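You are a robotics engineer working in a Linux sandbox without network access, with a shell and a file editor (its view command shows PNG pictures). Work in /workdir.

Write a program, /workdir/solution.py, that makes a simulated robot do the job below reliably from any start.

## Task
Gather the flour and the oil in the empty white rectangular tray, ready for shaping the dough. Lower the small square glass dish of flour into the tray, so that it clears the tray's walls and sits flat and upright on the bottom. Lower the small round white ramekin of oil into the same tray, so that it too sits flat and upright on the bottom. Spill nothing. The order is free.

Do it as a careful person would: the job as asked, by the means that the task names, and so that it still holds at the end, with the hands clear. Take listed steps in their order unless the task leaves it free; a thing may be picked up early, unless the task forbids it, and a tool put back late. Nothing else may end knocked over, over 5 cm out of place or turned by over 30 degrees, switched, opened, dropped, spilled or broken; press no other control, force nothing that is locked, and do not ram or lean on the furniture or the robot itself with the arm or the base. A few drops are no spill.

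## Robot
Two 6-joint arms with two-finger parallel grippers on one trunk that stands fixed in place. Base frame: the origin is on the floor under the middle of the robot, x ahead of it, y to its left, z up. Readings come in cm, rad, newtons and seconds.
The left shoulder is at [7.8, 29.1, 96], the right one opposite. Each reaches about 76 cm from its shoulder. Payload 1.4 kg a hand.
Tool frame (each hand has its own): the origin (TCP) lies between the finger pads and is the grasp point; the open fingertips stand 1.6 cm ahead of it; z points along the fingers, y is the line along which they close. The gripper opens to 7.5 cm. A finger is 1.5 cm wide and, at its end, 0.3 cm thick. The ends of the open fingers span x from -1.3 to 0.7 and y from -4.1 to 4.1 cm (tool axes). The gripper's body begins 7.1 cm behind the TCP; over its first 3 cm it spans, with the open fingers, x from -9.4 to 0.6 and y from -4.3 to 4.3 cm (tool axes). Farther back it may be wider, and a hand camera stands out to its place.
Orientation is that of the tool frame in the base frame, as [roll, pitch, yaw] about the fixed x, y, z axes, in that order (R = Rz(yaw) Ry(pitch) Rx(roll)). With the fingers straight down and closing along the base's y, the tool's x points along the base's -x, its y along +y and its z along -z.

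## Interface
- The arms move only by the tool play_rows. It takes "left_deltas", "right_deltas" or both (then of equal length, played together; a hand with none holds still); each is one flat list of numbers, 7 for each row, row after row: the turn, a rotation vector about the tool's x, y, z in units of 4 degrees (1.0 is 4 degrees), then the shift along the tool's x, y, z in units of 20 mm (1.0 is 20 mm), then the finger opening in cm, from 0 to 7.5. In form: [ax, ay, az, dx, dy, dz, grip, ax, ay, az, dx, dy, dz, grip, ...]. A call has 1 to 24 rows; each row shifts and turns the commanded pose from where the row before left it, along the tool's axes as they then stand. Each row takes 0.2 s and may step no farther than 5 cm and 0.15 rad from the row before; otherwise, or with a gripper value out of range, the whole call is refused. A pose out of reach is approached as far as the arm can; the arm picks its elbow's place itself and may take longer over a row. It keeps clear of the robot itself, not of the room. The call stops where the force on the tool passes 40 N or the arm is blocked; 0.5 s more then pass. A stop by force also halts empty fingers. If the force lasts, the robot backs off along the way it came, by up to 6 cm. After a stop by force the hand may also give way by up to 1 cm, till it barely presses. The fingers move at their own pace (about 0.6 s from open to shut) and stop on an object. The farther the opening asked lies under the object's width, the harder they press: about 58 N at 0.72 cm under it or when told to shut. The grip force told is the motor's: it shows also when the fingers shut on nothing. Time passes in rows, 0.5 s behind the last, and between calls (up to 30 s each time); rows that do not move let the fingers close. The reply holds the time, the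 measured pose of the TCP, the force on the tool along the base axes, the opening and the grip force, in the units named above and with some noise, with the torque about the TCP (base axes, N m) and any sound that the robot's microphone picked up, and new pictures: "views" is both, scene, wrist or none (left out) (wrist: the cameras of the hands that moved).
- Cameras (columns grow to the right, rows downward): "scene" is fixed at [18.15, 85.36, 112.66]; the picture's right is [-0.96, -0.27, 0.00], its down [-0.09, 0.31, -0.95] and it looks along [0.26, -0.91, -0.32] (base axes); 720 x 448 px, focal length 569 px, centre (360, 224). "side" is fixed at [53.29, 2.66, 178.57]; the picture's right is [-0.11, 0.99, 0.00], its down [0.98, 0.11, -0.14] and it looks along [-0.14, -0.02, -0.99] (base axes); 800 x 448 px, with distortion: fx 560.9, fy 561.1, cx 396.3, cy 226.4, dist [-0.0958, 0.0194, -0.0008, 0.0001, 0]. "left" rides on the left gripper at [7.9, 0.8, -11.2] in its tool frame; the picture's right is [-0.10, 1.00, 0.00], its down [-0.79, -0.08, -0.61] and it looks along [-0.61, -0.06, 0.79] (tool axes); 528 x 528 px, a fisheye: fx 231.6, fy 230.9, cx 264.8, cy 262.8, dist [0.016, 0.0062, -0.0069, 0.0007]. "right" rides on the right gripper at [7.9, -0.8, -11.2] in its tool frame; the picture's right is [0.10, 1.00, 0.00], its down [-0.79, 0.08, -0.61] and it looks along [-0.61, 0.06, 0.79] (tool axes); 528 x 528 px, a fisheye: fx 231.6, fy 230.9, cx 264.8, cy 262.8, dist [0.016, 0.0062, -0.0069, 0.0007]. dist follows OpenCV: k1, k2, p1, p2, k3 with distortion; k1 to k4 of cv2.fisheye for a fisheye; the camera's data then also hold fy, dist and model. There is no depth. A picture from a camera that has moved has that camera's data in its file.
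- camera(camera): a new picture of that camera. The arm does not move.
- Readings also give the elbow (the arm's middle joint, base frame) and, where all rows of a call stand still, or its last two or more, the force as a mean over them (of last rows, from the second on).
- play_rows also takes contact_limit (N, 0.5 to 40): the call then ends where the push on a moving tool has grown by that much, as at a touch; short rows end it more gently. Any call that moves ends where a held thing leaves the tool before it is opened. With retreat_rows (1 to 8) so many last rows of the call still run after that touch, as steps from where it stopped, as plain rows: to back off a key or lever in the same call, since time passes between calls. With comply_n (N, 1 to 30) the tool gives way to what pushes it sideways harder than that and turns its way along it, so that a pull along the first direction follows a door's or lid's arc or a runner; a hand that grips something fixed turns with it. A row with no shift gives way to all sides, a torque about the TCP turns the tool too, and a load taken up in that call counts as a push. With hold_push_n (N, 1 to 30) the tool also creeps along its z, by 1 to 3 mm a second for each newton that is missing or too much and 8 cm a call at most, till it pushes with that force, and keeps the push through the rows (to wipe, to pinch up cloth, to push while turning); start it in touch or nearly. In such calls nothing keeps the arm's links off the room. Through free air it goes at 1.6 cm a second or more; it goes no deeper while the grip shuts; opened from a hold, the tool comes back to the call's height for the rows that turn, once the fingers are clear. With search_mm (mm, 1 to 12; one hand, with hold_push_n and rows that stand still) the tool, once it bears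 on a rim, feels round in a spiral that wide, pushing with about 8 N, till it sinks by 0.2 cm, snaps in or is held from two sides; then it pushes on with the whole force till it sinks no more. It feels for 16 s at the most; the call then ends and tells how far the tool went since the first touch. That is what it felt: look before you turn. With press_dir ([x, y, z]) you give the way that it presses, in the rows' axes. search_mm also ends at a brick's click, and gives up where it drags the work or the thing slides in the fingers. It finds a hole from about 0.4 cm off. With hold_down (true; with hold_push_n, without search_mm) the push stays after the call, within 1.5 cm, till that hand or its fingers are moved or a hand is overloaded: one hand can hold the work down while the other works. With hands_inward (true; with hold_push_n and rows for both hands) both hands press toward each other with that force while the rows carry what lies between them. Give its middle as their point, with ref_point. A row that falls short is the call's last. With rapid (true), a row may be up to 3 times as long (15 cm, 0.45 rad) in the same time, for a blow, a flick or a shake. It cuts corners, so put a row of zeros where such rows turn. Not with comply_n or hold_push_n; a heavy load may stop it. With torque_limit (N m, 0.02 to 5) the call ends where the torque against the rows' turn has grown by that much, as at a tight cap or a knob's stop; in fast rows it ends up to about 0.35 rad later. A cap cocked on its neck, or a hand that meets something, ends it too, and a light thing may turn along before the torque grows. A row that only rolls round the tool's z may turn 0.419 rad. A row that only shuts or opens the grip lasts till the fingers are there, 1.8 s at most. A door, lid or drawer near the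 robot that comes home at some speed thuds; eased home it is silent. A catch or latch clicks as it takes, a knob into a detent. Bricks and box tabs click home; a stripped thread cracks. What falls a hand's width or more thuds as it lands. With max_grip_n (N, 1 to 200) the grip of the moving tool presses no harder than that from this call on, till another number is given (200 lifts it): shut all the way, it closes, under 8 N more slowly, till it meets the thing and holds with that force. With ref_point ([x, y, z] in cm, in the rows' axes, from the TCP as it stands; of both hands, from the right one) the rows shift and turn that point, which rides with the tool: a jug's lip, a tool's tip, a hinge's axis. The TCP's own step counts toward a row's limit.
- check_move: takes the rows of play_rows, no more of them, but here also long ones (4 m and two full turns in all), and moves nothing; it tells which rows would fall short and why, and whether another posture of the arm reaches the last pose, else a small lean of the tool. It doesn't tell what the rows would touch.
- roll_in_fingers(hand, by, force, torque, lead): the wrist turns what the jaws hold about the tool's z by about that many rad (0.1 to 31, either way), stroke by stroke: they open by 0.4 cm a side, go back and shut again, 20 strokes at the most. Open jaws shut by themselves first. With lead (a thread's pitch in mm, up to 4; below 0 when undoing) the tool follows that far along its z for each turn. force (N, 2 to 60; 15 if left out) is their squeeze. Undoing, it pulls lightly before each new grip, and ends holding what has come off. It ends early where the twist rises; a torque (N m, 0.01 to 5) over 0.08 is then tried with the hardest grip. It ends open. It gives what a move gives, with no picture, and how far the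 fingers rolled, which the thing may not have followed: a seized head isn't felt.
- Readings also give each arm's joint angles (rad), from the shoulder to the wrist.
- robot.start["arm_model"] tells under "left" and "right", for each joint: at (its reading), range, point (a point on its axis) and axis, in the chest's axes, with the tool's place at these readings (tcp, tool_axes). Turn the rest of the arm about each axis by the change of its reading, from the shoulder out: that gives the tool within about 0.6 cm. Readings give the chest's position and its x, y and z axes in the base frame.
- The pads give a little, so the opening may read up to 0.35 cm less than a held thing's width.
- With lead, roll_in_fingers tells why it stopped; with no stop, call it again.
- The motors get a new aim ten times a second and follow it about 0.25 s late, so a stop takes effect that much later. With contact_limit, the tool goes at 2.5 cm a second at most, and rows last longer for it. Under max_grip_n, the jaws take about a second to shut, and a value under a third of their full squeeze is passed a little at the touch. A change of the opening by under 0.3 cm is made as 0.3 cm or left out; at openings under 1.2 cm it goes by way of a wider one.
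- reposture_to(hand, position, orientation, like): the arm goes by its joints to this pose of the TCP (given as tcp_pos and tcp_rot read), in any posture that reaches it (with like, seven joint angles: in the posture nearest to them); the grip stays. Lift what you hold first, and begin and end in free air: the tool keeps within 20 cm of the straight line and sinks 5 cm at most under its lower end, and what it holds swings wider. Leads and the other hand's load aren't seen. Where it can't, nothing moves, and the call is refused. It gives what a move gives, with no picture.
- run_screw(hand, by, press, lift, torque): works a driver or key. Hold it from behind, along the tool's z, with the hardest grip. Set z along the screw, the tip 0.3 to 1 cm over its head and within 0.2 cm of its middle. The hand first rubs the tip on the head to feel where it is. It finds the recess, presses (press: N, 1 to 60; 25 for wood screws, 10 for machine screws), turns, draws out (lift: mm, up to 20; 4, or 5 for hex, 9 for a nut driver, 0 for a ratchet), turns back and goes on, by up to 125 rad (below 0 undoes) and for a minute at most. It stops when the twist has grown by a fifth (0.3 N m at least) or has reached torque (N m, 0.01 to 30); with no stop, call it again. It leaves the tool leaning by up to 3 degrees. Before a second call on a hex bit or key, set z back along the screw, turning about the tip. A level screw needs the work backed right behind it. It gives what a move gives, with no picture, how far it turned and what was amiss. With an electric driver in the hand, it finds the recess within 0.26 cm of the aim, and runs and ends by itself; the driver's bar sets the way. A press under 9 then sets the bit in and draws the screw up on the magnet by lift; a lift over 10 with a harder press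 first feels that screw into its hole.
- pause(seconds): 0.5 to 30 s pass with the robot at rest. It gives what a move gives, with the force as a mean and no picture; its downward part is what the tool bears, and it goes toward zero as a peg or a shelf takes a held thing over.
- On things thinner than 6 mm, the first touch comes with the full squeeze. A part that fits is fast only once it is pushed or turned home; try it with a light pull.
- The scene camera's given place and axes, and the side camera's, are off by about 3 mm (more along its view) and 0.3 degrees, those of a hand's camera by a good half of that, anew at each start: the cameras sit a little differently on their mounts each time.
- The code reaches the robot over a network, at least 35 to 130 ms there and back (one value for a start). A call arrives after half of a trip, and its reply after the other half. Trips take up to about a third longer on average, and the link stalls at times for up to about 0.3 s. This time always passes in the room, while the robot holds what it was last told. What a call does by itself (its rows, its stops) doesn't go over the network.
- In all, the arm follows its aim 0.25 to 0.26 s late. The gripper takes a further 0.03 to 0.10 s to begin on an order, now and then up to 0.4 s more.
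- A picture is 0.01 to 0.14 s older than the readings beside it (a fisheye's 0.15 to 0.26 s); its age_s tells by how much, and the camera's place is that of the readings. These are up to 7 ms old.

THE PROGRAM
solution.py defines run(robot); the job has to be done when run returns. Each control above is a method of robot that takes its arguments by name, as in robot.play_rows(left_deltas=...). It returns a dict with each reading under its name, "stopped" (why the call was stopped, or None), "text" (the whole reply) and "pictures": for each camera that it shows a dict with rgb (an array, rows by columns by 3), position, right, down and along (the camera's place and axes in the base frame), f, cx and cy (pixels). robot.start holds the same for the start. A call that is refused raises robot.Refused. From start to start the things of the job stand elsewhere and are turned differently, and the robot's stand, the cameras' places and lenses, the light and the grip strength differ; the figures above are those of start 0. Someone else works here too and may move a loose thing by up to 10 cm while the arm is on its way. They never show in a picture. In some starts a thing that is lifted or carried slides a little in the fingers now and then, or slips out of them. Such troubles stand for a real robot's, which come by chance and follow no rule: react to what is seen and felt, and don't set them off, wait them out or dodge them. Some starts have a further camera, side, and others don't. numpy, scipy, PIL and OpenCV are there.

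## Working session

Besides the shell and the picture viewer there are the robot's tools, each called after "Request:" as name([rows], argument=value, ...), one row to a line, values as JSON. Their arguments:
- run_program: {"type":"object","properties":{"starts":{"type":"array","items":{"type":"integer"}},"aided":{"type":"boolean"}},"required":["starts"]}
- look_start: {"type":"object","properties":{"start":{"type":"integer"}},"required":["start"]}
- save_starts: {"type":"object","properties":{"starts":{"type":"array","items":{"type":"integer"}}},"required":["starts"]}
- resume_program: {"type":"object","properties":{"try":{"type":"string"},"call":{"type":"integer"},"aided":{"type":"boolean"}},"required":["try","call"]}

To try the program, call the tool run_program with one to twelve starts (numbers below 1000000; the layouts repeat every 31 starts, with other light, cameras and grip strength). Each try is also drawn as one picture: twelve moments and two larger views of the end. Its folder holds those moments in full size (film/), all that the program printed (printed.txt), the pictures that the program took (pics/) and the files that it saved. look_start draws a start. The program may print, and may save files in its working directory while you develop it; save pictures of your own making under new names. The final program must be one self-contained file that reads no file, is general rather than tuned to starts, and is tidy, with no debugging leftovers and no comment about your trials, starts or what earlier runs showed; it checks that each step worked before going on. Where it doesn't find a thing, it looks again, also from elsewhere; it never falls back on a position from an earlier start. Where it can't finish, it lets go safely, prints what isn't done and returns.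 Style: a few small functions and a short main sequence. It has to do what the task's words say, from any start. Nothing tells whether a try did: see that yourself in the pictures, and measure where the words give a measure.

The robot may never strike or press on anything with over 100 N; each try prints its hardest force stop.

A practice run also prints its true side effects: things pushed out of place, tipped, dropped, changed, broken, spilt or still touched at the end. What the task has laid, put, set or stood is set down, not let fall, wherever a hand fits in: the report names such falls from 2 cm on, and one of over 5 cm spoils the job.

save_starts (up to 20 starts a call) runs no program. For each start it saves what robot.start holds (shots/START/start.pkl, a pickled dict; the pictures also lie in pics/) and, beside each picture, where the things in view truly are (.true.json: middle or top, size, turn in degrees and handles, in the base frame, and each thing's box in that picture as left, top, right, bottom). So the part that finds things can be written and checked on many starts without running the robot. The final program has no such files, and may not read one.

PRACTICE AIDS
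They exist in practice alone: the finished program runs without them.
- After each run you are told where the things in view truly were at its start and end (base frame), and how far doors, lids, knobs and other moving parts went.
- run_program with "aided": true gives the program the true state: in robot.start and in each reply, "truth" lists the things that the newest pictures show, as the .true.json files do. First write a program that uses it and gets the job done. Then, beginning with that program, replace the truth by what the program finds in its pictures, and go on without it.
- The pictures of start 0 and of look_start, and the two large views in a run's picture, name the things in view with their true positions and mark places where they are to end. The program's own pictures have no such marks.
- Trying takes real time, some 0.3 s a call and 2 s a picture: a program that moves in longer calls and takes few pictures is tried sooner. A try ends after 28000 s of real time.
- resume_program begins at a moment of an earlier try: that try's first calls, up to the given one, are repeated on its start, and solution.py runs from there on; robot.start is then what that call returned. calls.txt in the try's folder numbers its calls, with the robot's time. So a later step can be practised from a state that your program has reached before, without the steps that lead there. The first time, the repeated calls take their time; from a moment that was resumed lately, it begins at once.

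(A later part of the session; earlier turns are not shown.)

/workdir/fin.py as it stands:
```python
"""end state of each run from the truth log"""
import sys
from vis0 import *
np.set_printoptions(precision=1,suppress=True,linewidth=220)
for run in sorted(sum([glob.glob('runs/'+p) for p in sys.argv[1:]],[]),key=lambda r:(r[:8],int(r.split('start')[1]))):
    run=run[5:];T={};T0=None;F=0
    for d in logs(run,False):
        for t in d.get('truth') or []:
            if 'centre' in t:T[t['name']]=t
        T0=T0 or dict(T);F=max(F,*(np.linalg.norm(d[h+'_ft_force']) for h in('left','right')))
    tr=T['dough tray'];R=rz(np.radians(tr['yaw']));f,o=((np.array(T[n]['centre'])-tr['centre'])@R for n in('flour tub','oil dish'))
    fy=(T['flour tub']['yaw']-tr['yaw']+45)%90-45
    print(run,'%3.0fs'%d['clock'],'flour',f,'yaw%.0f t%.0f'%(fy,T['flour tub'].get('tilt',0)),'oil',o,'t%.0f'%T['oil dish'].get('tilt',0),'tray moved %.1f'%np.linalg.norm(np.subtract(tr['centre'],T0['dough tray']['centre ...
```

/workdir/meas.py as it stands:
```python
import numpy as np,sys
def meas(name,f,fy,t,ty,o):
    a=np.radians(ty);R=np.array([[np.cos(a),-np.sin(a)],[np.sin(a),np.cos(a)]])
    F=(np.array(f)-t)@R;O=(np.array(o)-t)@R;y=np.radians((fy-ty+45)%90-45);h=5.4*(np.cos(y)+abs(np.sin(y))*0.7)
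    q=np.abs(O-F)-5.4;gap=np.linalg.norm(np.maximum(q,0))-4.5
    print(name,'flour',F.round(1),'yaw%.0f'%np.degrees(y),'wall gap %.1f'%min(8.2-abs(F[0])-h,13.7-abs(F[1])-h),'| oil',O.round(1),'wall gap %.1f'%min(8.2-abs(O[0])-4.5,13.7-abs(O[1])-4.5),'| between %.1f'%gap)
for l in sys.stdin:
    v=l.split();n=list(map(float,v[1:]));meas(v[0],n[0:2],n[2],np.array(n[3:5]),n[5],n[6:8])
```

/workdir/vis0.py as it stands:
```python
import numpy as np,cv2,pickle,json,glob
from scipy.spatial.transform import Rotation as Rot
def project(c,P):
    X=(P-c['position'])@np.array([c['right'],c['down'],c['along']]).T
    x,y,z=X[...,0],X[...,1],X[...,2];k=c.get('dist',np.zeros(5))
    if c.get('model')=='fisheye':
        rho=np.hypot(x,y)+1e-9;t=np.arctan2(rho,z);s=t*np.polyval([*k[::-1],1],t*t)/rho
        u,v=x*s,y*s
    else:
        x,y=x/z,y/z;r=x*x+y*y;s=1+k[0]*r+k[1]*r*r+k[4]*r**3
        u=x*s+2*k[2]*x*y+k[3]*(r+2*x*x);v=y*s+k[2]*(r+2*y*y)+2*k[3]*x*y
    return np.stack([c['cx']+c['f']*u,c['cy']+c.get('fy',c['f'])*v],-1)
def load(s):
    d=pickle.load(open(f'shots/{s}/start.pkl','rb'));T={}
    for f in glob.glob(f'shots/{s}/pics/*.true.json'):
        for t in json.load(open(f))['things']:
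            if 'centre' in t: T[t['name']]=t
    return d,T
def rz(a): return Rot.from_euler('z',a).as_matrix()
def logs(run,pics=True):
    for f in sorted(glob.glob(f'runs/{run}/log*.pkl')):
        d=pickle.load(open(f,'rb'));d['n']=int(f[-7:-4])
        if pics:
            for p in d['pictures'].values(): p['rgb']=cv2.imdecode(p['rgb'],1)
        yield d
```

```bash
cd /workdir && timeout 200 python fin.py '017*' 2>&1 | tail -15; timeout 200 python grips.py '017*' 2>&1 | tail -40; cp core.py solution.py; python -c "import solution; print('ok')"; md5sum solution.py
```

```text
017_start3 175s flour [ 0.4 -6.1  0.5] yaw-1 t0 oil [0.7 6.6 0.2] t0 tray moved 0.1 F16 | D flour dish [-0.5  6.2  0. ] D ramekin [-5.   7.9  0. ] the ramekin has left the fingers. 
017_start5 266s flour [-0.3  5.7  0.5] yaw0 t0 oil [ 0.7 -5.7  0.2] t0 tray moved 0.0 F15 | D flour dish [ 6.3 -7.8  0. ] the flour dish has slid in the fingers. the flour dish has left the fingers. D ramekin [-8.8  0.7  0. ] 
017_start6 211s flour [-0.1 -5.6  0.5] yaw1 t0 oil [0.  6.8 0.2] t0 tray moved 0.0 F14 | B flour dish [4.4 5.3 0. ] the flour dish has been moved. the flour dish has slid in the fingers. B ramekin [3.1 2.9 0. ] the ramekin has been moved. 
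017_start8 173s flour [-1.9 -5.4  0.5] yaw0 t0 oil [-0.3  6.4  0.2] t0 tray moved 0.1 F14 | B flour dish [-4.3  1.   0. ] the flour dish has been moved. B ramekin [-1.7 -2.1  0. ] 
017_start19 271s flour [-0.2  5.2  0.5] yaw-1 t0 oil [ 0.1 -7.1  0.2] t0 tray moved 2.9 F15 | D flour dish [-6.4  4.8  0. ] the tray is no longer in sight. D ramekin [-3.8 -5.5  0. ] the tray is no longer in sight. 
017_start21 140s flour [-0.3 -4.9  0.5] yaw0 t0 oil [0.4 8.  0.2] t0 tray moved 0.0 F17 | D flour dish [0.9 5.3 0. ] D ramekin [-5.3 -0.3  0. ] 
017_start23 181s flour [1.8 6.7 0.5] yaw2 t0 oil [ 0.5 -5.   0.2] t0 tray moved 0.0 F14 | A flour dish [ 3.7 -7.2  0. ] the flour dish has left the fingers. A ramekin [-7.6 -3.9  0. ] the ramekin has left the fingers. 
017_start25 137s flour [-1.  -5.6  0.5] yaw1 t0 oil [-0.6  6.4  0.2] t0 tray moved 0.1 F9 | D flour dish [8.3 0.2 0. ] D ramekin [-6.1  7.3  0. ] 
017_start26 194s flour [0.1 5.9 0.5] yaw1 t0 oil [ 0.3 -7.   0.2] t0 tray moved 1.0 F13 | D flour dish [-0.2  9.8  0. ] D ramekin [ 4.6 -5.8  0. ] the tray is no longer in sight. 
017_start28 148s flour [-0.4 -5.3  0.5] yaw0 t0 oil [-0.2  7.2  0.2] t0 tray moved 0.0 F13 | A flour dish [-2.7  7.7  0. ] A ramekin [ 3.  -8.6  0. ] 
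   017_start19 call 37 attempt/let_go/grip: dough tray moved by [-0.6  1.4  0. ]
start19 fr c16 w0.66>0.66 F56 z80.0 t30 push0.4 | down c37 +36s h5.0>2.7 maxtilt7 jump0.6 end[46.8  9.6 78.6] t0
start19 fl c56 w0.59>0.59 F57 z80.2 t23 push0.0 | down c71 +23s h0.4>0.2 maxtilt3 jump0.3 end[35.9 23.6 79. ] t0
start19 or c87 w0.62>0.59 F57 z80.0 t32 push0.1 | down c114 +45s h0.2>0.4 maxtilt4 jump0.6 end[40.1  2.  78.3] t0
start19 or c130 w0.55>0.55 F58 z80.0 t26 push0.6 | down c146 +26s h0.4>0.8 maxtilt4 jump0.2 end[23.6 22.2 78.7] t0
start21 fl c16 w0.57>0.57 F55 z80.0 t28 push0.1 | down c35 +28s h0.5>0.6 maxtilt4 jump0.4 end[35.6 12.  79. ] t0
start21 or c51 w0.64>0.64 F56 z80.4 t38 push0.3 | down c74 +36s h0.4>1.5 maxtilt3 jump0.3 end[27.1 21.7 78.7] t0
start23 fr c16 w0.62>0.62 F58 z80.4 t29 push0.2 | SLIP c21 +8s h2.0>9.5 maxtilt3 jump0.3 end[54.5 -4.1 78.6] t0
start23 fl c36 w0.67>0.67 F58 z80.1 t33 push0.1 | down c54 +29s h0.4>0.5 maxtilt3 jump0.3 end[41.8 25.4 79. ] t0
start23 ol c69 w0.62>0.62 F58 z80.2 t25 push0.2 | SLIP c73 +7s h1.8>4.0 maxtilt4 jump0.1 end[54.9 12.7 78.3] t0
start23 ol c87 w0.60>0.53 F58 z79.8 t16 push0.4 | down c102 +23s h0.4>0.4 maxtilt3 jump0.4 end[31.8 19.  78.7] t0
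start25 fl c16 w0.61>0.61 F50 z80.1 t31 push0.2 | down c35 +30s h0.6>0.3 maxtilt5 jump0.3 end[38.9 24.4 79. ] t0
start25 or c52 w0.54>0.54 F49 z79.7 t26 push0.4 | down c72 +30s h1.0>1.7 maxtilt9 jump0.3 end[39.3 12.5 78.7] t0
start26 fl c16 w0.62>0.62 F57 z80.4 t37 push0.1 | down c33 +26s h0.5>0.8 maxtilt3 jump0.3 end[39.6 24.3 79. ] t0
start26 or c49 w0.62>0.59 F58 z81.7 t47 push0.4 | down c70 +35s h0.1>0.1 maxtilt3 jump1.0 end[52.5 -0.2 78.3] t0
start26 or c85 w0.51>0.51 F57 z81.1 t30 push0.4 | down c102 +26s h0.4>0.6 maxtilt4 jump0.4 end[28.  18.7 78.7] t0
start28 fr c18 w0.61>0.61 F55 z80.1 t19 push0.0 | down c37 +28s h0.7>1.3 maxtilt4 jump0.2 end[29.5 12.2 79. ] t0
start28 or c57 w0.61>0.61 F55 z80.0 t31 push0.4 | down c78 +33s h0.5>1.2 maxtilt4 jump0.3 end[40.7 17.6 78.7] t0
start3 fl c16 w0.63>0.63 F50 z79.5 t23 push0.0 | down c31 +23s h0.4>0.4 maxtilt3 jump0.3 end[37.4 17.3 79. ] t0
start3 or c47 w0.59>0.59 F50 z80.0 t37 push0.5 | SLIP c52 +9s h2.8>5.2 maxtilt2 jump0.1 end[ 59.4 -11.8  78.3] t0
start3 or c71 w0.66>0.63 F50 z80.0 t38 push0.5 | down c91 +32s h0.8>1.7 maxtilt6 jump0.5 end[30.  27.6 78.7] t0
start5 fl c14 w0.63>0.68 F57 z80.3 t24 push0.3 | down c22 +13s h0.1>1.7 maxtilt8 jump2.1 end[57.  11.6 78.6] t0
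start5 fl c40 w0.59>0.59 F57 z80.0 t24 push0.7 | SLIP c45 +8s h2.5>9.4 maxtilt4 jump0.4 end[58.  16.2 78.6] t0
start5 fl c64 w0.63>0.63 F57 z80.3 t26 push0.1 | down c80 +26s h0.7>0.5 maxtilt8 jump0.4 end[38.3 26.8 79. ] t0
start5 or c97 w0.65>0.57 F57 z81.3 t52 push0.5 | down c108 +19s h0.6>0.7 maxtilt9 jump0.3 end[53.3  6.4 78.3] t0
start5 ol c122 w0.65>0.59 F57 z79.9 t22 push0.1 | down c140 +28s h0.5>0.7 maxtilt3 jump0.4 end[29.  20.1 78.7] t0
start6 fr c30 w0.58>0.69 F54 z79.9 t26 push0.9 | down c37 +11s h0.1>1.9 maxtilt5 jump2.4 end[ 47.1 -43.6  78.6] t0
start6 fr c53 w0.57>0.55 F54 z79.9 t23 push0.1 | down c71 +28s h0.9>1.4 maxtilt7 jump0.4 end[44.8 -2.5 79. ] t0
start6 or c99 w0.55>0.49 F54 z80.2 t24 push0.2 | down c120 +32s h0.5>0.4 maxtilt4 jump0.3 end[ 38.9 -13.4  78.7] t0
start8 fl c30 w0.65>0.65 F50 z79.9 t18 push0.1 | down c47 +29s h0.4>0.3 maxtilt8 jump12.8 end[36.  21.7 79. ] t0
start8 or c65 w0.69>0.68 F50 z80.6 t42 push0.4 | down c85 +32s h0.6>0.7 maxtilt4 jump0.2 end[39.8 10.4 78.7] t0
ok
742c4f187e53f364c23f7909ae481515  solution.py
```

Request:
run_program(starts=[210,211,212,213,214,215,216,217,218,219])

```text
start 210: the program ran to its end; ended at 175 s after 99 calls; force stops 0; side effects: none; picture: runs/018_start210/film.png
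truly, at the start (base frame, cm): flour tub middle [60.3, -3.7, 78.6], turned -151.0 degrees; dough tray top [38.2, 11.7, 76.4], turned 152.0 degrees; oil dish middle [67.8, -25.1, 78.3], turned 42.0 degrees; dough tray middle [38.2, 11.7, 78.5], turned 152.0 degrees
truly, at the end (base frame, cm): flour tub middle [42.3, 16.2, 79.0], turned -119.0 degrees; dough tray top [38.2, 11.7, 76.4], turned 152.0 degrees; oil dish middle [35.2, 6.2, 78.7], turned 91.0 degrees; wooden spoon middle [28.3, 56.6, 76.8], turned -49.0 degrees; pastry brush middle [20.5, 53.0, 76.6], turned -40.0 degrees; pepper mill middle [44.5, 64.3, 85.0], turned -45.0 degrees; flour spoon middle [32.9, 62.6, 76.9], turned -42.0 degrees; salt shaker middle [41.0, 70.7, 80.4], turned -45.0 degrees; bottle cap middle [68.1, 49.7, 106.1], turned 59.0 degrees; flowered plate middle [54.4, 35.6, 76.9], turned -45.0 degrees; olive oil bottle middle [68.1, 49.7, 91.3], turned 59.0 degrees; dough tray middle [38.2, 11.7, 78.5], turned 152.0 degrees
Setback: the ramekin has left the fingers.

start 211: the program ran to its end; ended at 221 s after 122 calls; force stops 0; side effects: none; picture: runs/018_start211/film.png
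truly, at the start (base frame, cm): flour tub middle [55.3, -2.3, 78.6], turned 89.0 degrees; dough tray top [38.3, 18.7, 76.4], turned -176.0 degrees; oil dish middle [61.7, -16.2, 78.3], turned 39.0 degrees; dough tray middle [38.3, 18.7, 78.5], turned -176.0 degrees
truly, at the end (base frame, cm): flour tub middle [40.4, 13.3, 79.0], turned 94.0 degrees; dough tray top [38.3, 18.7, 76.4], turned -176.0 degrees; oil dish middle [37.9, 26.0, 78.7], turned 91.0 degrees; pastry brush middle [20.5, 60.1, 76.6], turned -40.0 degrees; wooden spoon middle [28.3, 63.6, 76.8], turned -49.0 degrees; flour spoon middle [32.9, 69.6, 76.9], turned -42.0 degrees; flowered plate middle [54.4, 42.7, 76.9], turned -45.0 degrees; pepper mill middle [44.5, 71.4, 85.0], turned -45.0 degrees; dough tray middle [38.3, 18.7, 78.5], turned -176.0 degrees; bottle cap middle [68.1, 56.8, 106.1], turned 59.0 degrees; olive oil bottle middle [68.1, 56.8, 91.3], turned 59.0 degrees
Setback: the flour dish has left the fingers.
Setback: the ramekin has left the fingers.

start 212: the program ran to its end; ended at 141 s after 77 calls; force stops 0; side effects: none; picture: runs/018_start212/film.png
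truly, at the start (base frame, cm): flour tub middle [55.8, 8.3, 78.6], turned -121.0 degrees; dough tray top [34.7, 21.0, 76.4], turned -68.0 degrees; oil dish middle [65.4, -7.8, 78.3], turned -118.0 degrees; dough tray middle [34.7, 21.0, 78.5], turned -68.0 degrees; mozzarella piece middle [61.9, 27.4, 79.4], turned -35.0 degrees; mozzarella piece middle [61.1, 30.8, 79.0], turned -55.0 degrees; flowered plate middle [50.8, 46.2, 76.9], turned -45.0 degrees; mozzarella piece middle [63.8, 25.8, 79.5], turned -42.0 degrees; mozzarella piece middle [63.3, 29.1, 79.1], turned -47.0 degrees; mozzarella piece middle [63.5, 30.3, 77.8], turned -59.0 degrees; square bowl middle [65.0, 31.8, 80.4], turned -45.0 degrees; mozzarella piece middle [66.0, 28.9, 80.1], turned -11.0 degrees; mozzarella piece middle [65.9, 25.6, 78.4], turned -53.0 degrees; mozzarella piece middle [67.5, 26.3, 80.5], turned -44.0 degrees; mozzarella piece middle [66.5, 29.4, 78.6], turned -39.0 degrees; mozzarella piece middle [66.8, 31.5, 77.4], turned -45.0 degrees
truly, at the end (base frame, cm): flour tub middle [40.8, 23.1, 79.0], turned -68.0 degrees; dough tray top [34.7, 21.0, 76.4], turned -68.0 degrees; oil dish middle [29.0, 18.8, 78.7], turned -90.0 degrees; pastry brush middle [16.9, 63.6, 76.6], turned -40.0 degrees; flowered plate middle [50.8, 46.2, 76.9], turned -45.0 degrees; wooden spoon middle [24.7, 67.2, 76.8], turned -49.0 degrees; dough tray middle [34.7, 21.0, 78.5], turned -68.0 degrees; bottle cap middle [64.6, 60.3, 106.1], turned 59.0 degrees; flour spoon middle [29.3, 73.2, 76.9], turned -42.0 degrees; pepper mill middle [41.0, 75.0, 85.0], turned -45.0 degrees; olive oil bottle middle [64.6, 60.3, 91.3], turned 59.0 degrees; basil sprig middle [60.5, 43.1, 78.6],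 turned -52.0 degrees; mozzarella piece middle [61.1, 30.8, 79.0], turned -55.0 degrees

start 213: the program ran to its end; ended at 139 s after 76 calls; force stops 0; side effects: none; picture: runs/018_start213/film.png
truly, at the start (base frame, cm): flour tub middle [51.6, 4.4, 78.6], turned -172.0 degrees; dough tray top [37.1, 15.9, 76.4], turned -45.0 degrees; oil dish middle [59.2, -12.4, 78.3], turned -82.0 degrees; dough tray middle [37.1, 15.9, 78.5], turned -45.0 degrees; mozzarella piece middle [58.4, 23.9, 79.4], turned -35.0 degrees; mozzarella piece middle [57.5, 27.2, 79.0], turned -55.0 degrees; mozzarella piece middle [60.3, 22.3, 79.5], turned -42.0 degrees; mozzarella piece middle [59.8, 25.5, 79.1], turned -47.0 degrees; mozzarella piece middle [59.9, 26.7, 77.8], turned -59.0 degrees; mozzarella piece middle [62.5, 25.3, 80.1], turned -11.0 degrees; flowered plate middle [47.3, 42.7, 76.9], turned -45.0 degrees; mozzarella piece middle [62.4, 22.1, 78.4], turned -53.0 degrees; square bowl middle [61.5, 28.3, 80.4], turned -45.0 degrees; mozzarella piece middle [64.0, 22.8, 80.5], turned -44.0 degrees; mozzarella piece middle [63.0, 25.8, 78.6], turned -39.0 degrees; mozzarella piece middle [64.6, 23.8, 78.5], turned -50.0 degrees
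truly, at the end (base frame, cm): flour tub middle [32.5, 11.8, 79.0], turned -134.0 degrees; dough tray top [37.1, 15.9, 76.4], turned -45.0 degrees; oil dish middle [40.0, 19.4, 78.7], turned -52.0 degrees; flowered plate middle [47.3, 42.7, 76.9], turned -45.0 degrees; wooden spoon middle [21.2, 63.6, 76.8], turned -49.0 degrees; bottle cap middle [61.0, 56.8, 106.1], turned 59.0 degrees; pastry brush middle [13.4, 60.1, 76.6], turned -40.0 degrees; pepper mill middle [37.5, 71.4, 85.0], turned -45.0 degrees; flour spoon middle [25.8, 69.6, 76.9], turned -42.0 degrees; olive oil bottle middle [61.0, 56.8, 91.3], turned 59.0 degrees; dough tray middle [37.1, 15.9, 78.5], turned -45.0 degrees; basil sprig middle [57.0, 39.6, 78.6], turned -52.0 degrees; mozzarella piece middle [57.5, 27.2, 79.0], turned -55.0 degrees; salt shaker middle [33.9, 77.8, 80.4], turned -45.0 degrees; mozzarella piece middle [58.4, 23.9, 79.4], turned -35.0 degrees; square bowl middle [61.5, 28.3, 80.4], turned -45.0 degrees

start 214: the program ran to its end; ended at 178 s after 99 calls; force stops 0; side effects: none; picture: runs/018_start214/film.png
truly, at the start (base frame, cm): flour tub middle [54.4, -7.1, 78.6], turned -122.0 degrees; dough tray top [34.4, 14.2, 76.4], turned -63.0 degrees; oil dish middle [63.8, -23.2, 78.3], turned 133.0 degrees; dough tray middle [34.4, 14.2, 78.5], turned -63.0 degrees; mozzarella piece middle [65.5, 16.8, 79.4], turned -35.0 degrees; mozzarella piece middle [64.6, 20.2, 79.0], turned -55.0 degrees; flowered plate middle [54.3, 35.6, 76.9], turned -45.0 degrees; mozzarella piece middle [67.4, 15.2, 79.5], turned -42.0 degrees; mozzarella piece middle [66.8, 18.5, 79.1], turned -47.0 degrees; mozzarella piece middle [67.0, 19.7,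 77.8], turned -59.0 degrees; square bowl middle [68.5, 21.2, 80.4], turned -45.0 degrees; mozzarella piece middle [69.6, 18.2, 80.1], turned -11.0 degrees; mozzarella piece middle [69.4, 15.0, 78.4], turned -53.0 degrees; mozzarella piece middle [71.1, 15.7, 80.5], turned -44.0 degrees; mozzarella piece middle [70.3, 20.9, 77.4], turned -45.0 degrees
truly, at the end (base frame, cm): flour tub middle [29.5, 11.7, 79.0], turned -62.0 degrees; dough tray top [34.4, 14.2, 76.4], turned -63.0 degrees; oil dish middle [40.0, 17.1, 78.7], turned 179.0 degrees; pastry brush middle [20.5, 53.0, 76.6], turned -40.0 degrees; wooden spoon middle [28.3, 56.6, 76.8], turned -49.0 degrees; pepper mill middle [44.5, 64.4, 85.0], turned -45.0 degrees; flour spoon middle [32.9, 62.6, 76.9], turned -42.0 degrees; salt shaker middle [41.0, 70.7, 80.4], turned -45.0 degrees; flowered plate middle [54.3, 35.6, 76.9], turned -45.0 degrees; bottle cap middle [68.1, 49.7, 106.1], turned 59.0 degrees; dough tray middle [34.4, 14.2, 78.5], turned -63.0 degrees; olive oil bottle middle [68.1, 49.7, 91.3], turned 59.0 degrees
Setback: the fingers did not get round the wall of the flour dish.

start 215: the program ran to its end; ended at 148 s after 81 calls; force stops 0; side effects: none; picture: runs/018_start215/film.png
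truly, at the start (base frame, cm): flour tub middle [49.4, -6.4, 78.6], turned -143.0 degrees; dough tray top [33.4, 15.1, 76.4], turned 46.0 degrees; oil dish middle [67.3, -10.5, 78.3], turned -28.0 degrees; dough tray middle [33.4, 15.1, 78.5], turned 46.0 degrees; mozzarella piece middle [62.0, 20.3, 79.4], turned -35.0 degrees; mozzarella piece middle [61.1, 23.7, 79.0], turned -55.0 degrees; mozzarella piece middle [63.8, 18.8, 79.5], turned -42.0 degrees; mozzarella piece middle [63.3, 22.0, 79.1], turned -47.0 degrees; flowered plate middle [50.8, 39.2, 76.9], turned -45.0 degrees
truly, at the end (base frame, cm): flour tub middle [37.1, 11.0, 79.0], turned -134.0 degrees; dough tray top [33.4, 15.1, 76.4], turned 46.0 degrees; oil dish middle [28.0, 21.1, 78.7], turned 5.0 degrees; wooden spoon middle [24.7, 60.1, 76.8], turned -49.0 degrees; pepper mill middle [41.0, 67.9, 85.0], turned -45.0 degrees; flour spoon middle [29.3, 66.1, 76.9], turned -42.0 degrees; flowered plate middle [50.8, 39.2, 76.9], turned -45.0 degrees; bottle cap middle [64.6, 53.3, 106.1], turned 59.0 degrees; dough tray middle [33.4, 15.1, 78.5], turned 46.0 degrees; olive oil bottle middle [64.6, 53.3, 91.3], turned 59.0 degrees; basil sprig middle [60.5, 36.1, 78.6], turned -52.0 degrees

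start 216: the program ran to its end; ended at 154 s after 87 calls; force stops 0; side effects: none; picture: runs/018_start216/film.png
truly, at the start (base frame, cm): flour tub middle [60.7, -2.1, 78.6], turned 175.0 degrees; dough tray top [27.0, 23.2, 76.4], turned -171.0 degrees; oil dish middle [66.8, -18.9, 78.3], turned 176.0 degrees; dough tray middle [27.0, 23.2, 78.5], turned -171.0 degrees; mozzarella piece middle [58.4, 23.9, 79.4], turned -35.0 degrees; mozzarella piece middle [60.3, 22.3, 79.5], turned -42.0 degrees; mozzarella piece middle [57.5, 27.2, 79.0], turned -55.0 degrees; mozzarella piece middle [59.8, 25.5, 79.1], turned -47.0 degrees; mozzarella piece middle [60.6, 23.8, 77.8], turned -43.0 degrees
truly, at the end (base frame, cm): flour tub middle [25.2, 30.2, 79.0], turned -169.0 degrees; dough tray top [27.0, 23.2, 76.4], turned -171.0 degrees; oil dish middle [27.3, 17.8, 78.7], turned -150.0 degrees; flowered plate middle [47.3, 42.7, 76.9], turned -45.0 degrees; bottle cap middle [61.0, 56.8, 106.1], turned 59.0 degrees; dough tray middle [27.0, 23.2, 78.5], turned -171.0 degrees; wooden spoon middle [21.2, 63.6, 76.8], turned -49.0 degrees; pastry brush middle [13.4, 60.1, 76.6], turned -40.0 degrees; pepper mill middle [37.5, 71.4, 85.0], turned -45.0 degrees; flour spoon middle [25.8, 69.6, 76.9], turned -42.0 degrees; olive oil bottle middle [61.0, 56.8, 91.3], turned 59.0 degrees; basil sprig middle [57.0, 39.6, 78.6], turned -52.0 degrees; mozzarella piece middle [57.5, 27.2, 79.0], turned -55.0 degrees; mozzarella piece middle [58.4, 23.9, 79.4], turned -35.0 degrees; mozzarella crumb middle [59.4, 29.3, 76.9], turned -43.0 degrees; square bowl middle [61.5, 28.3, 80.4], turned -45.0 degrees

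start 217: the program ran to its end; ended at 166 s after 97 calls; force stops 0; side effects: none; picture: runs/018_start217/film.png
truly, at the start (base frame, cm): flour tub middle [47.2, 6.8, 78.6], turned -31.0 degrees; dough tray top [49.1, 27.7, 76.4], turned 101.0 degrees; oil dish middle [58.7, -22.1, 78.3], turned 6.0 degrees; dough tray middle [49.1, 27.7, 78.5], turned 101.0 degrees
truly, at the end (base frame, cm): flour tub middle [54.6, 28.6, 79.0], turned 11.0 degrees; dough tray top [49.1, 27.7, 76.4], turned 101.0 degrees; oil dish middle [41.9, 26.6, 78.7], turned 53.0 degrees; dough tray middle [49.1, 27.7, 78.5], turned 101.0 degrees; pizza pan middle [54.0, -58.0, 76.9], turned -90.0 degrees
truly, parts that move: oven power switch turns from 0 (shut) to 90 (open) degrees: 0 at the start, 0 to 0 on the way, 0 at the end; oven door turns from 0 (shut) to 88 (open) degrees: 0 at the start, 0 to 0 on the way, 0 at the end

start 218: the program ran to its end; ended at 182 s after 103 calls; force stops 0; side effects: none; picture: runs/018_start218/film.png
truly, at the start (base frame, cm): flour tub middle [52.3, -14.4, 78.6], turned -47.0 degrees; dough tray top [36.9, 9.9, 76.4], turned 130.0 degrees; oil dish middle [71.8, -21.6, 78.3], turned -18.0 degrees; dough tray middle [36.9, 9.9, 78.5], turned 130.0 degrees; mozzarella piece middle [62.0, 20.3, 79.4], turned -35.0 degrees; mozzarella piece middle [61.1, 23.7, 79.0], turned -55.0 degrees; mozzarella piece middle [63.8, 18.7, 79.5], turned -42.0 degrees; mozzarella piece middle [63.3, 22.0, 79.1], turned -47.0 degrees
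truly, at the end (base frame, cm): flour tub middle [41.3, 14.3, 79.0], turned -48.0 degrees; dough tray top [36.9, 9.9, 76.4], turned 130.0 degrees; oil dish middle [31.8, 5.9, 78.7], turned -10.0 degrees; wooden spoon middle [24.7, 60.1, 76.8], turned -49.0 degrees; pastry brush middle [17.0, 56.6, 76.6], turned -40.0 degrees; pepper mill middle [41.0, 67.9, 85.0], turned -45.0 degrees; flour spoon middle [29.3, 66.1, 76.9], turned -42.0 degrees; flowered plate middle [50.8, 39.2, 76.9], turned -45.0 degrees; bottle cap middle [64.6, 53.2, 106.1], turned 59.0 degrees; olive oil bottle middle [64.6, 53.2, 91.3], turned 59.0 degrees; basil sprig middle [60.5, 36.0, 78.6], turned -52.0 degrees

start 219: the program ran to its end; ended at 192 s after 103 calls; force stops 0; side effects: none; picture: runs/018_start219/film.png
truly, at the start (base frame, cm): flour tub middle [49.3, -3.2, 78.6], turned 178.0 degrees; dough tray top [33.9, 13.0, 76.4], turned 129.0 degrees; oil dish middle [73.3, -6.0, 78.3], turned 35.0 degrees; dough tray middle [33.9, 13.0, 78.5], turned 129.0 degrees; flowered plate middle [50.8, 39.2, 76.9], turned -45.0 degrees; mozzarella piece middle [62.0, 20.3, 79.4], turned -35.0 degrees; mozzarella piece middle [61.1, 23.7, 79.0], turned -55.0 degrees; mozzarella piece middle [63.8, 18.7, 79.5], turned -42.0 degrees; mozzarella piece middle [63.3, 22.0, 79.1], turned -47.0 degrees; mozzarella piece middle [63.5, 23.2, 77.8], turned -59.0 degrees; square bowl middle [65.0, 24.7, 80.4], turned -45.0 degrees; mozzarella piece middle [66.0, 21.8, 80.1], turned -11.0 degrees; mozzarella piece middle [65.9, 18.5, 78.4], turned -53.0 degrees; mozzarella piece middle [67.5, 19.2, 80.5], turned -44.0 degrees; mozzarella piece middle [66.5,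 22.3, 78.6], turned -39.0 degrees; mozzarella piece middle [66.8, 24.4, 77.4], turned -45.0 degrees
truly, at the end (base frame, cm): flour tub middle [29.3, 9.8, 79.0], turned -141.0 degrees; dough tray top [33.9, 13.0, 76.4], turned 129.0 degrees; oil dish middle [39.0, 17.6, 78.7], turned 48.0 degrees; wooden spoon middle [24.7, 60.1, 76.8], turned -49.0 degrees; pastry brush middle [17.0, 56.6, 76.6], turned -40.0 degrees; pepper mill middle [41.0, 67.9, 85.0], turned -45.0 degrees; flowered plate middle [50.8, 39.2, 76.9], turned -45.0 degrees; bottle cap middle [64.6, 53.2, 106.1], turned 59.0 degrees; salt shaker middle [37.5, 74.2, 80.4], turned -45.0 degrees; olive oil bottle middle [64.6, 53.2, 91.3], turned 59.0 degrees; dough tray middle [33.9, 13.0, 78.5], turned 129.0 degrees; basil sprig middle [60.5, 36.0, 78.6], turned -52.0 degrees
```

```bash
cd /workdir && python meas.py <<'EOF'
210 42.3 16.2 -119 38.2 11.7 152 35.2 6.2
211 40.4 13.3 94 38.3 18.7 -176 37.9 26.0
212 40.8 23.1 -68 34.7 21.0 -68 29.0 18.8
213 32.5 11.8 -134 37.1 15.9 -45 40.0 19.4
214 29.5 11.7 -62 34.4 14.2 -63 40.0 17.1
215 37.1 11.0 -134 33.4 15.1 46 28.0 21.1
216 25.2 30.2 -169 27.0 23.2 -171 27.3 17.8
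217 54.6 28.6 11 49.1 27.7 101 41.9 26.6
218 41.3 14.3 -48 36.9 9.9 130 31.8 5.9
219 29.3 9.8 -141 33.9 13.0 129 39.0 17.6
EOF
ls runs/018_start210; for s in 210 211 214; do echo == $s; cat runs/018_start$s/printed.txt; done; head -5 runs/018_start210/calls.txt
```

```text
210 flour [-1.5 -5.9] yaw-1 wall gap 1.2 | oil [0.1 6.3] wall gap 2.9 | between 2.3
211 flour [-1.7  5.5] yaw0 wall gap 1.1 | oil [-0.1 -7.3] wall gap 1.9 | between 2.9
212 flour [0.3 6.4] yaw0 wall gap 1.9 | oil [-0.1 -6.1] wall gap 3.1 | between 2.7
213 flour [-0.4 -6.2] yaw1 wall gap 2.1 | oil [-0.4  4.5] wall gap 3.3 | between 0.8
214 flour [ 0.  -5.5] yaw1 wall gap 2.7 | oil [-0.   6.3] wall gap 2.9 | between 1.9
215 flour [-0.4 -5.5] yaw0 wall gap 2.4 | oil [0.6 8.1] wall gap 1.1 | between 3.7
216 flour [ 0.7 -7.2] yaw2 wall gap 1.0 | oil [0.5 5.4] wall gap 3.2 | between 2.7
217 flour [-0.2 -5.6] yaw0 wall gap 2.6 | oil [0.3 7.3] wall gap 1.9 | between 2.9
218 flour [ 0.5 -6.2] yaw2 wall gap 2.0 | oil [0.2 6.5] wall gap 2.7 | between 2.8
219 flour [0.4 5.6] yaw0 wall gap 2.4 | oil [ 0.4 -6.9] wall gap 2.3 | between 2.5
calls.txt
film
film.png
pics
printed.txt
solution.py
== 210
Setback: the ramekin has left the fingers.
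== 211
Setback: the flour dish has left the fingers.
Setback: the ramekin has left the fingers.
== 214
Setback: the fingers did not get round the wall of the flour dish.
1 2.8 s play_rows
2 4.7 s play_rows
3 5.5 s play_rows
4 8.8 s play_rows
5 12.0 s play_rows
```

View /workdir/runs/018_start211/film.png

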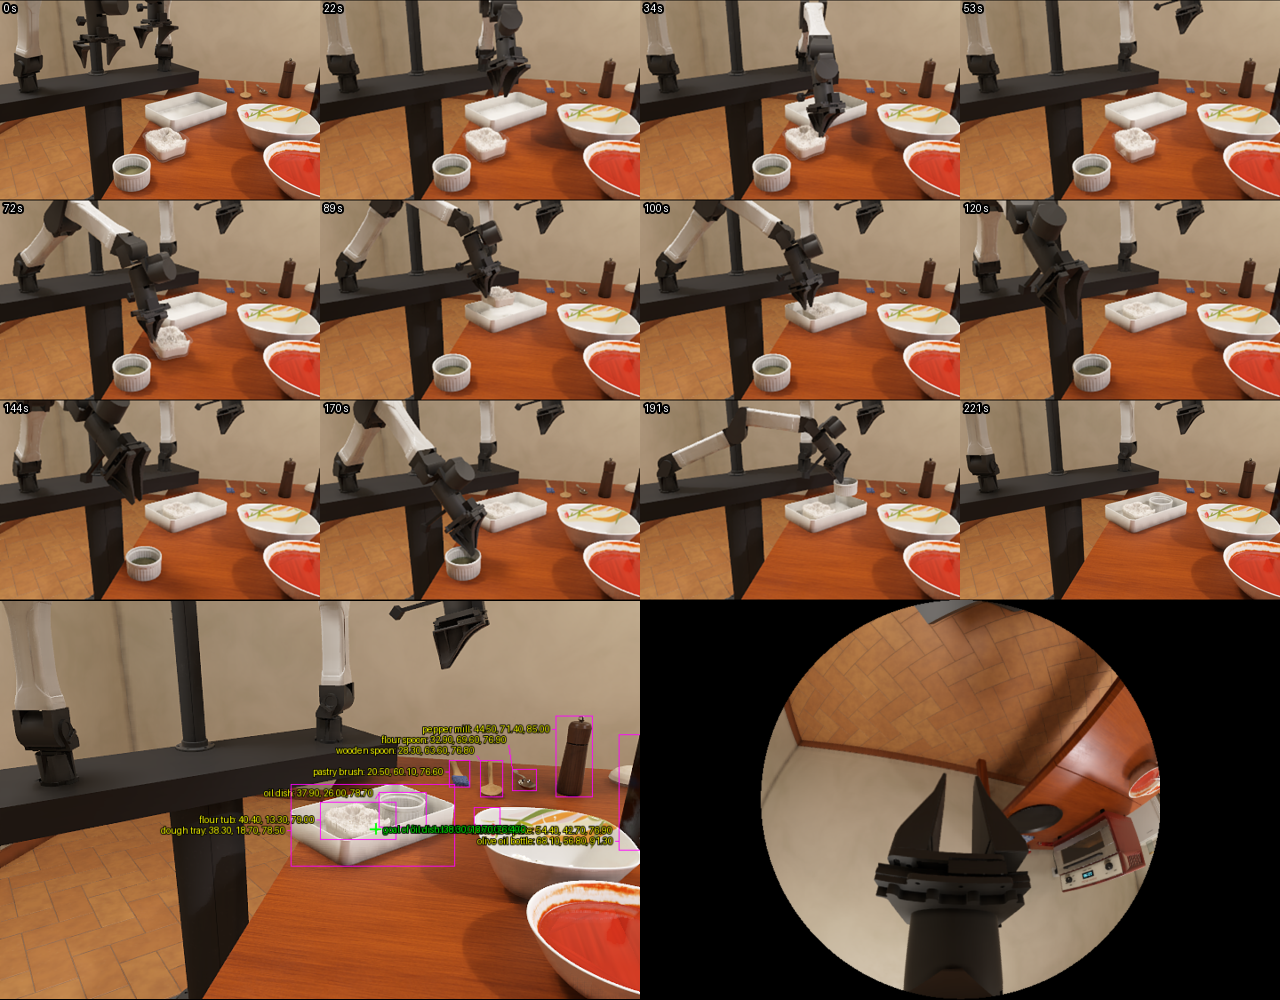

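View /workdir/runs/018_start213/film.png

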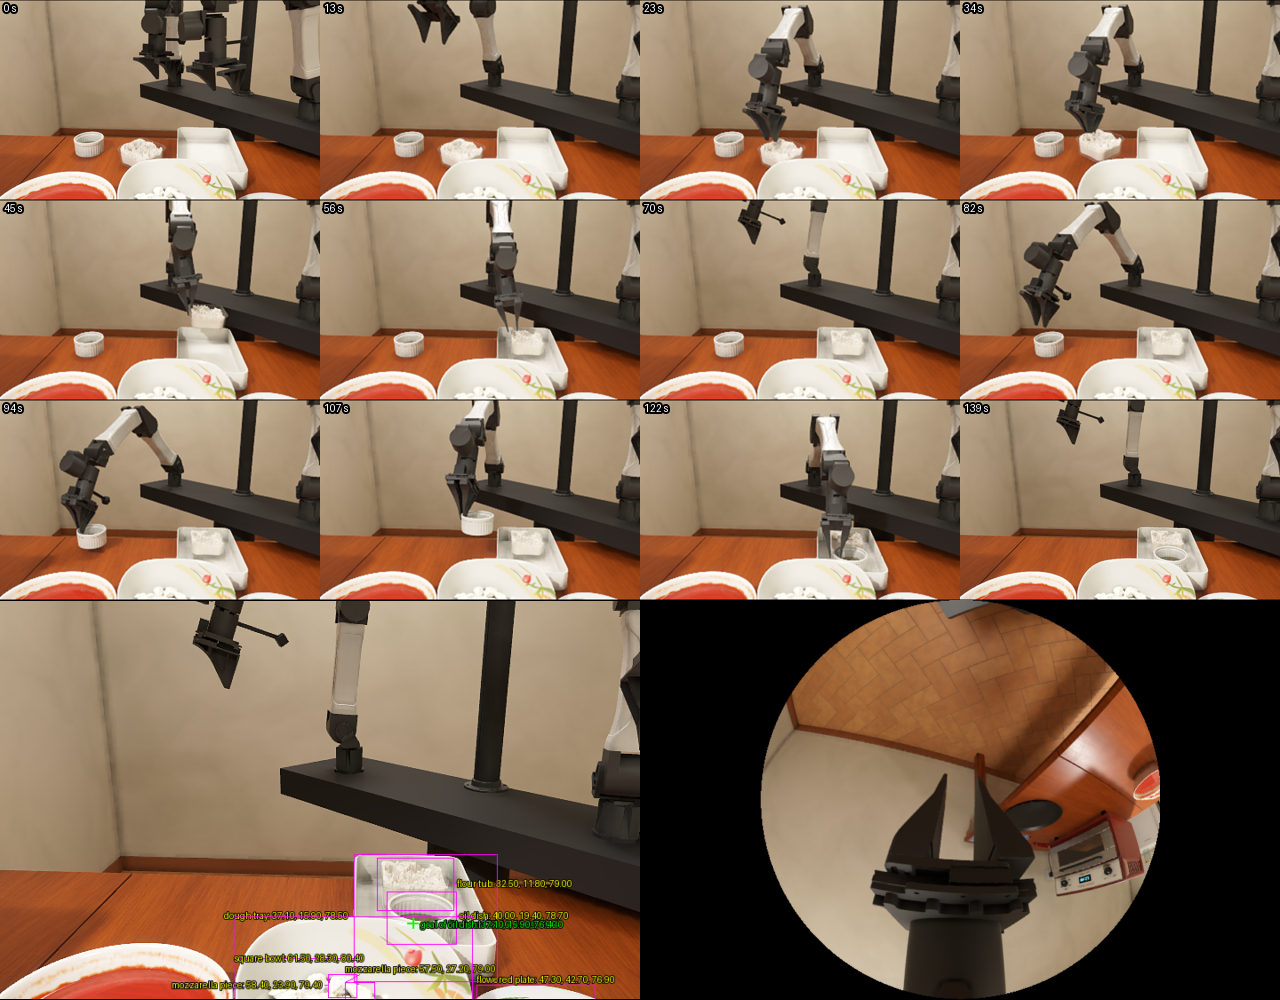

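View /workdir/runs/018_start214/film.png

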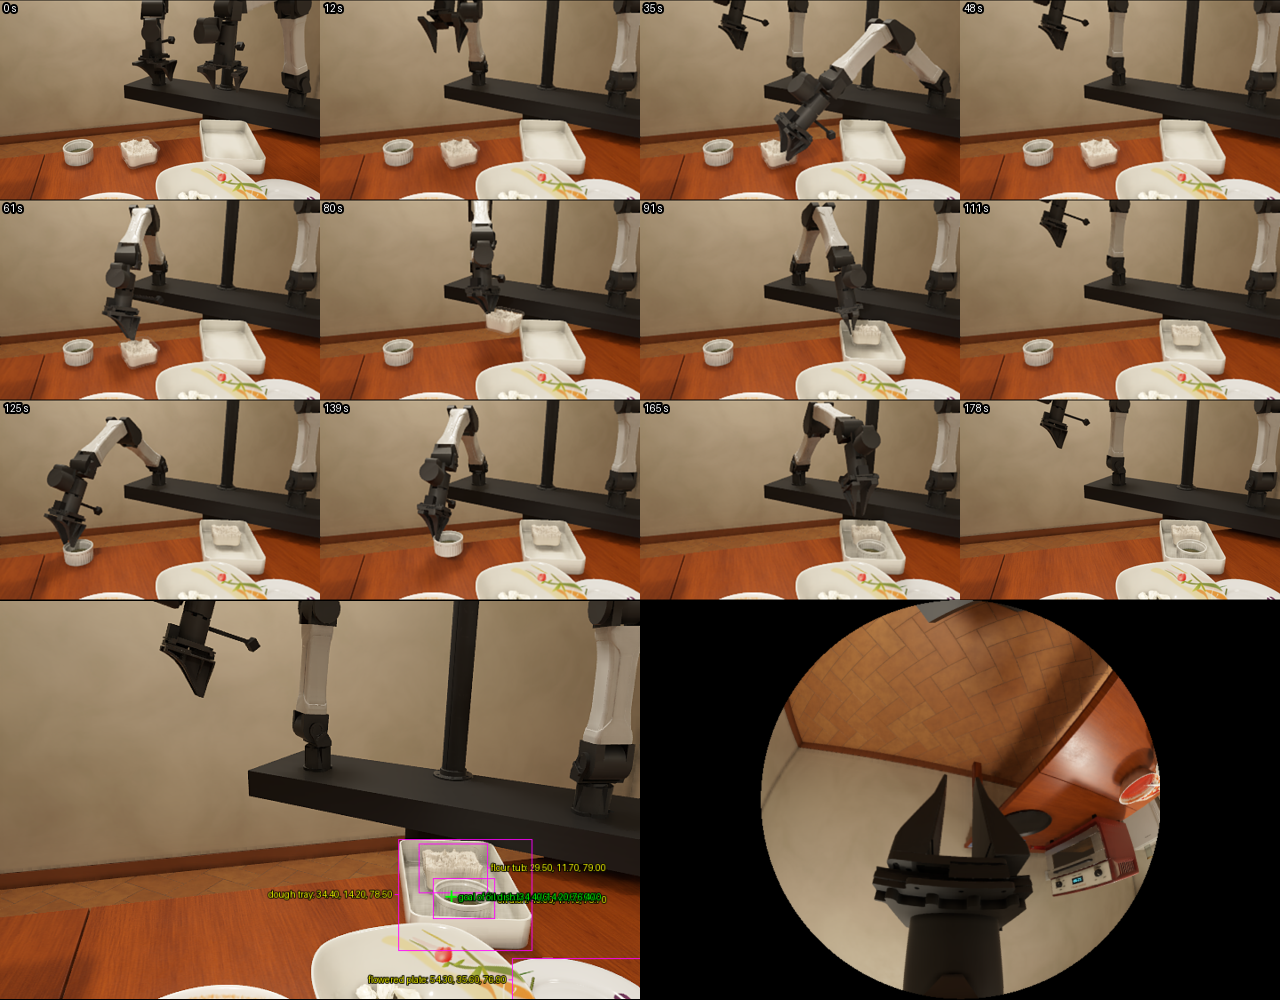

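View /workdir/runs/018_start210/film.png

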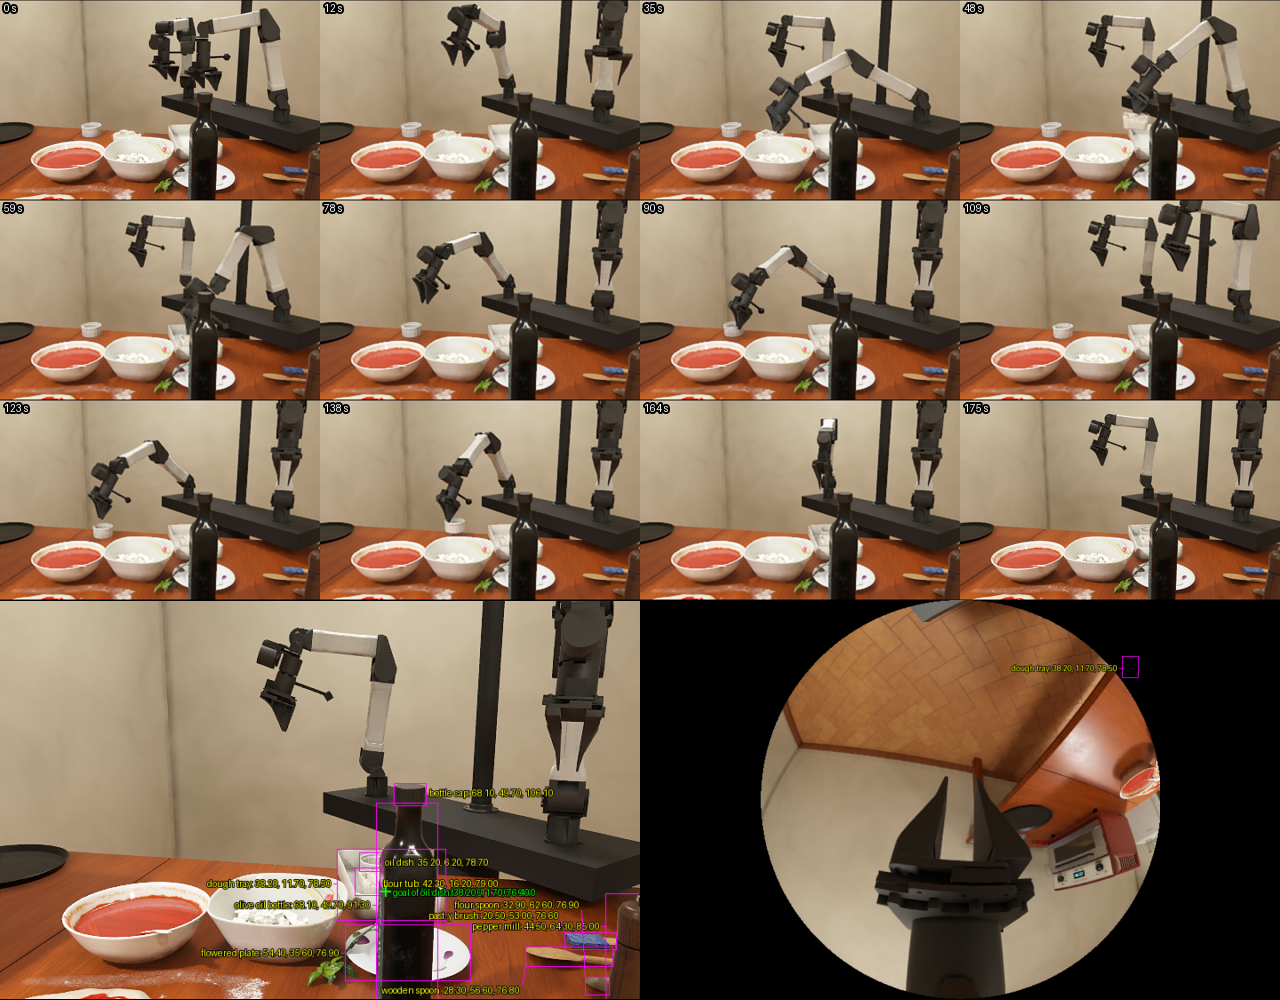

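```bash
cd /workdir && ls runs/018_start214/pics | head -30; cmp solution.py runs/018_start214/solution.py && echo same; grep -nE "open\(|pickle|truth|imwrite|import " solution.py; awk 'length>120' solution.py | wc -l
```

```text
000_left.json
000_left.png
000_right.json
000_right.png
000_scene.json
000_scene.png
000_side.json
000_side.png
003_left.json
003_left.png
008_right.json
008_right.png
012_left.json
012_left.png
014_left.json
014_left.png
021_left.json
021_left.png
029_left.json
029_left.png
033_right.json
033_right.png
036_right.json
036_right.png
038_right.json
038_right.png
043_right.json
043_right.png
049_right.json
049_right.png
same
8:from collections import namedtuple
9:from contextlib import suppress
10:from dataclasses import dataclass, replace
11:from functools import cache
13:import cv2
14:import numpy as np
15:from scipy.spatial.transform import Rotation
0
```

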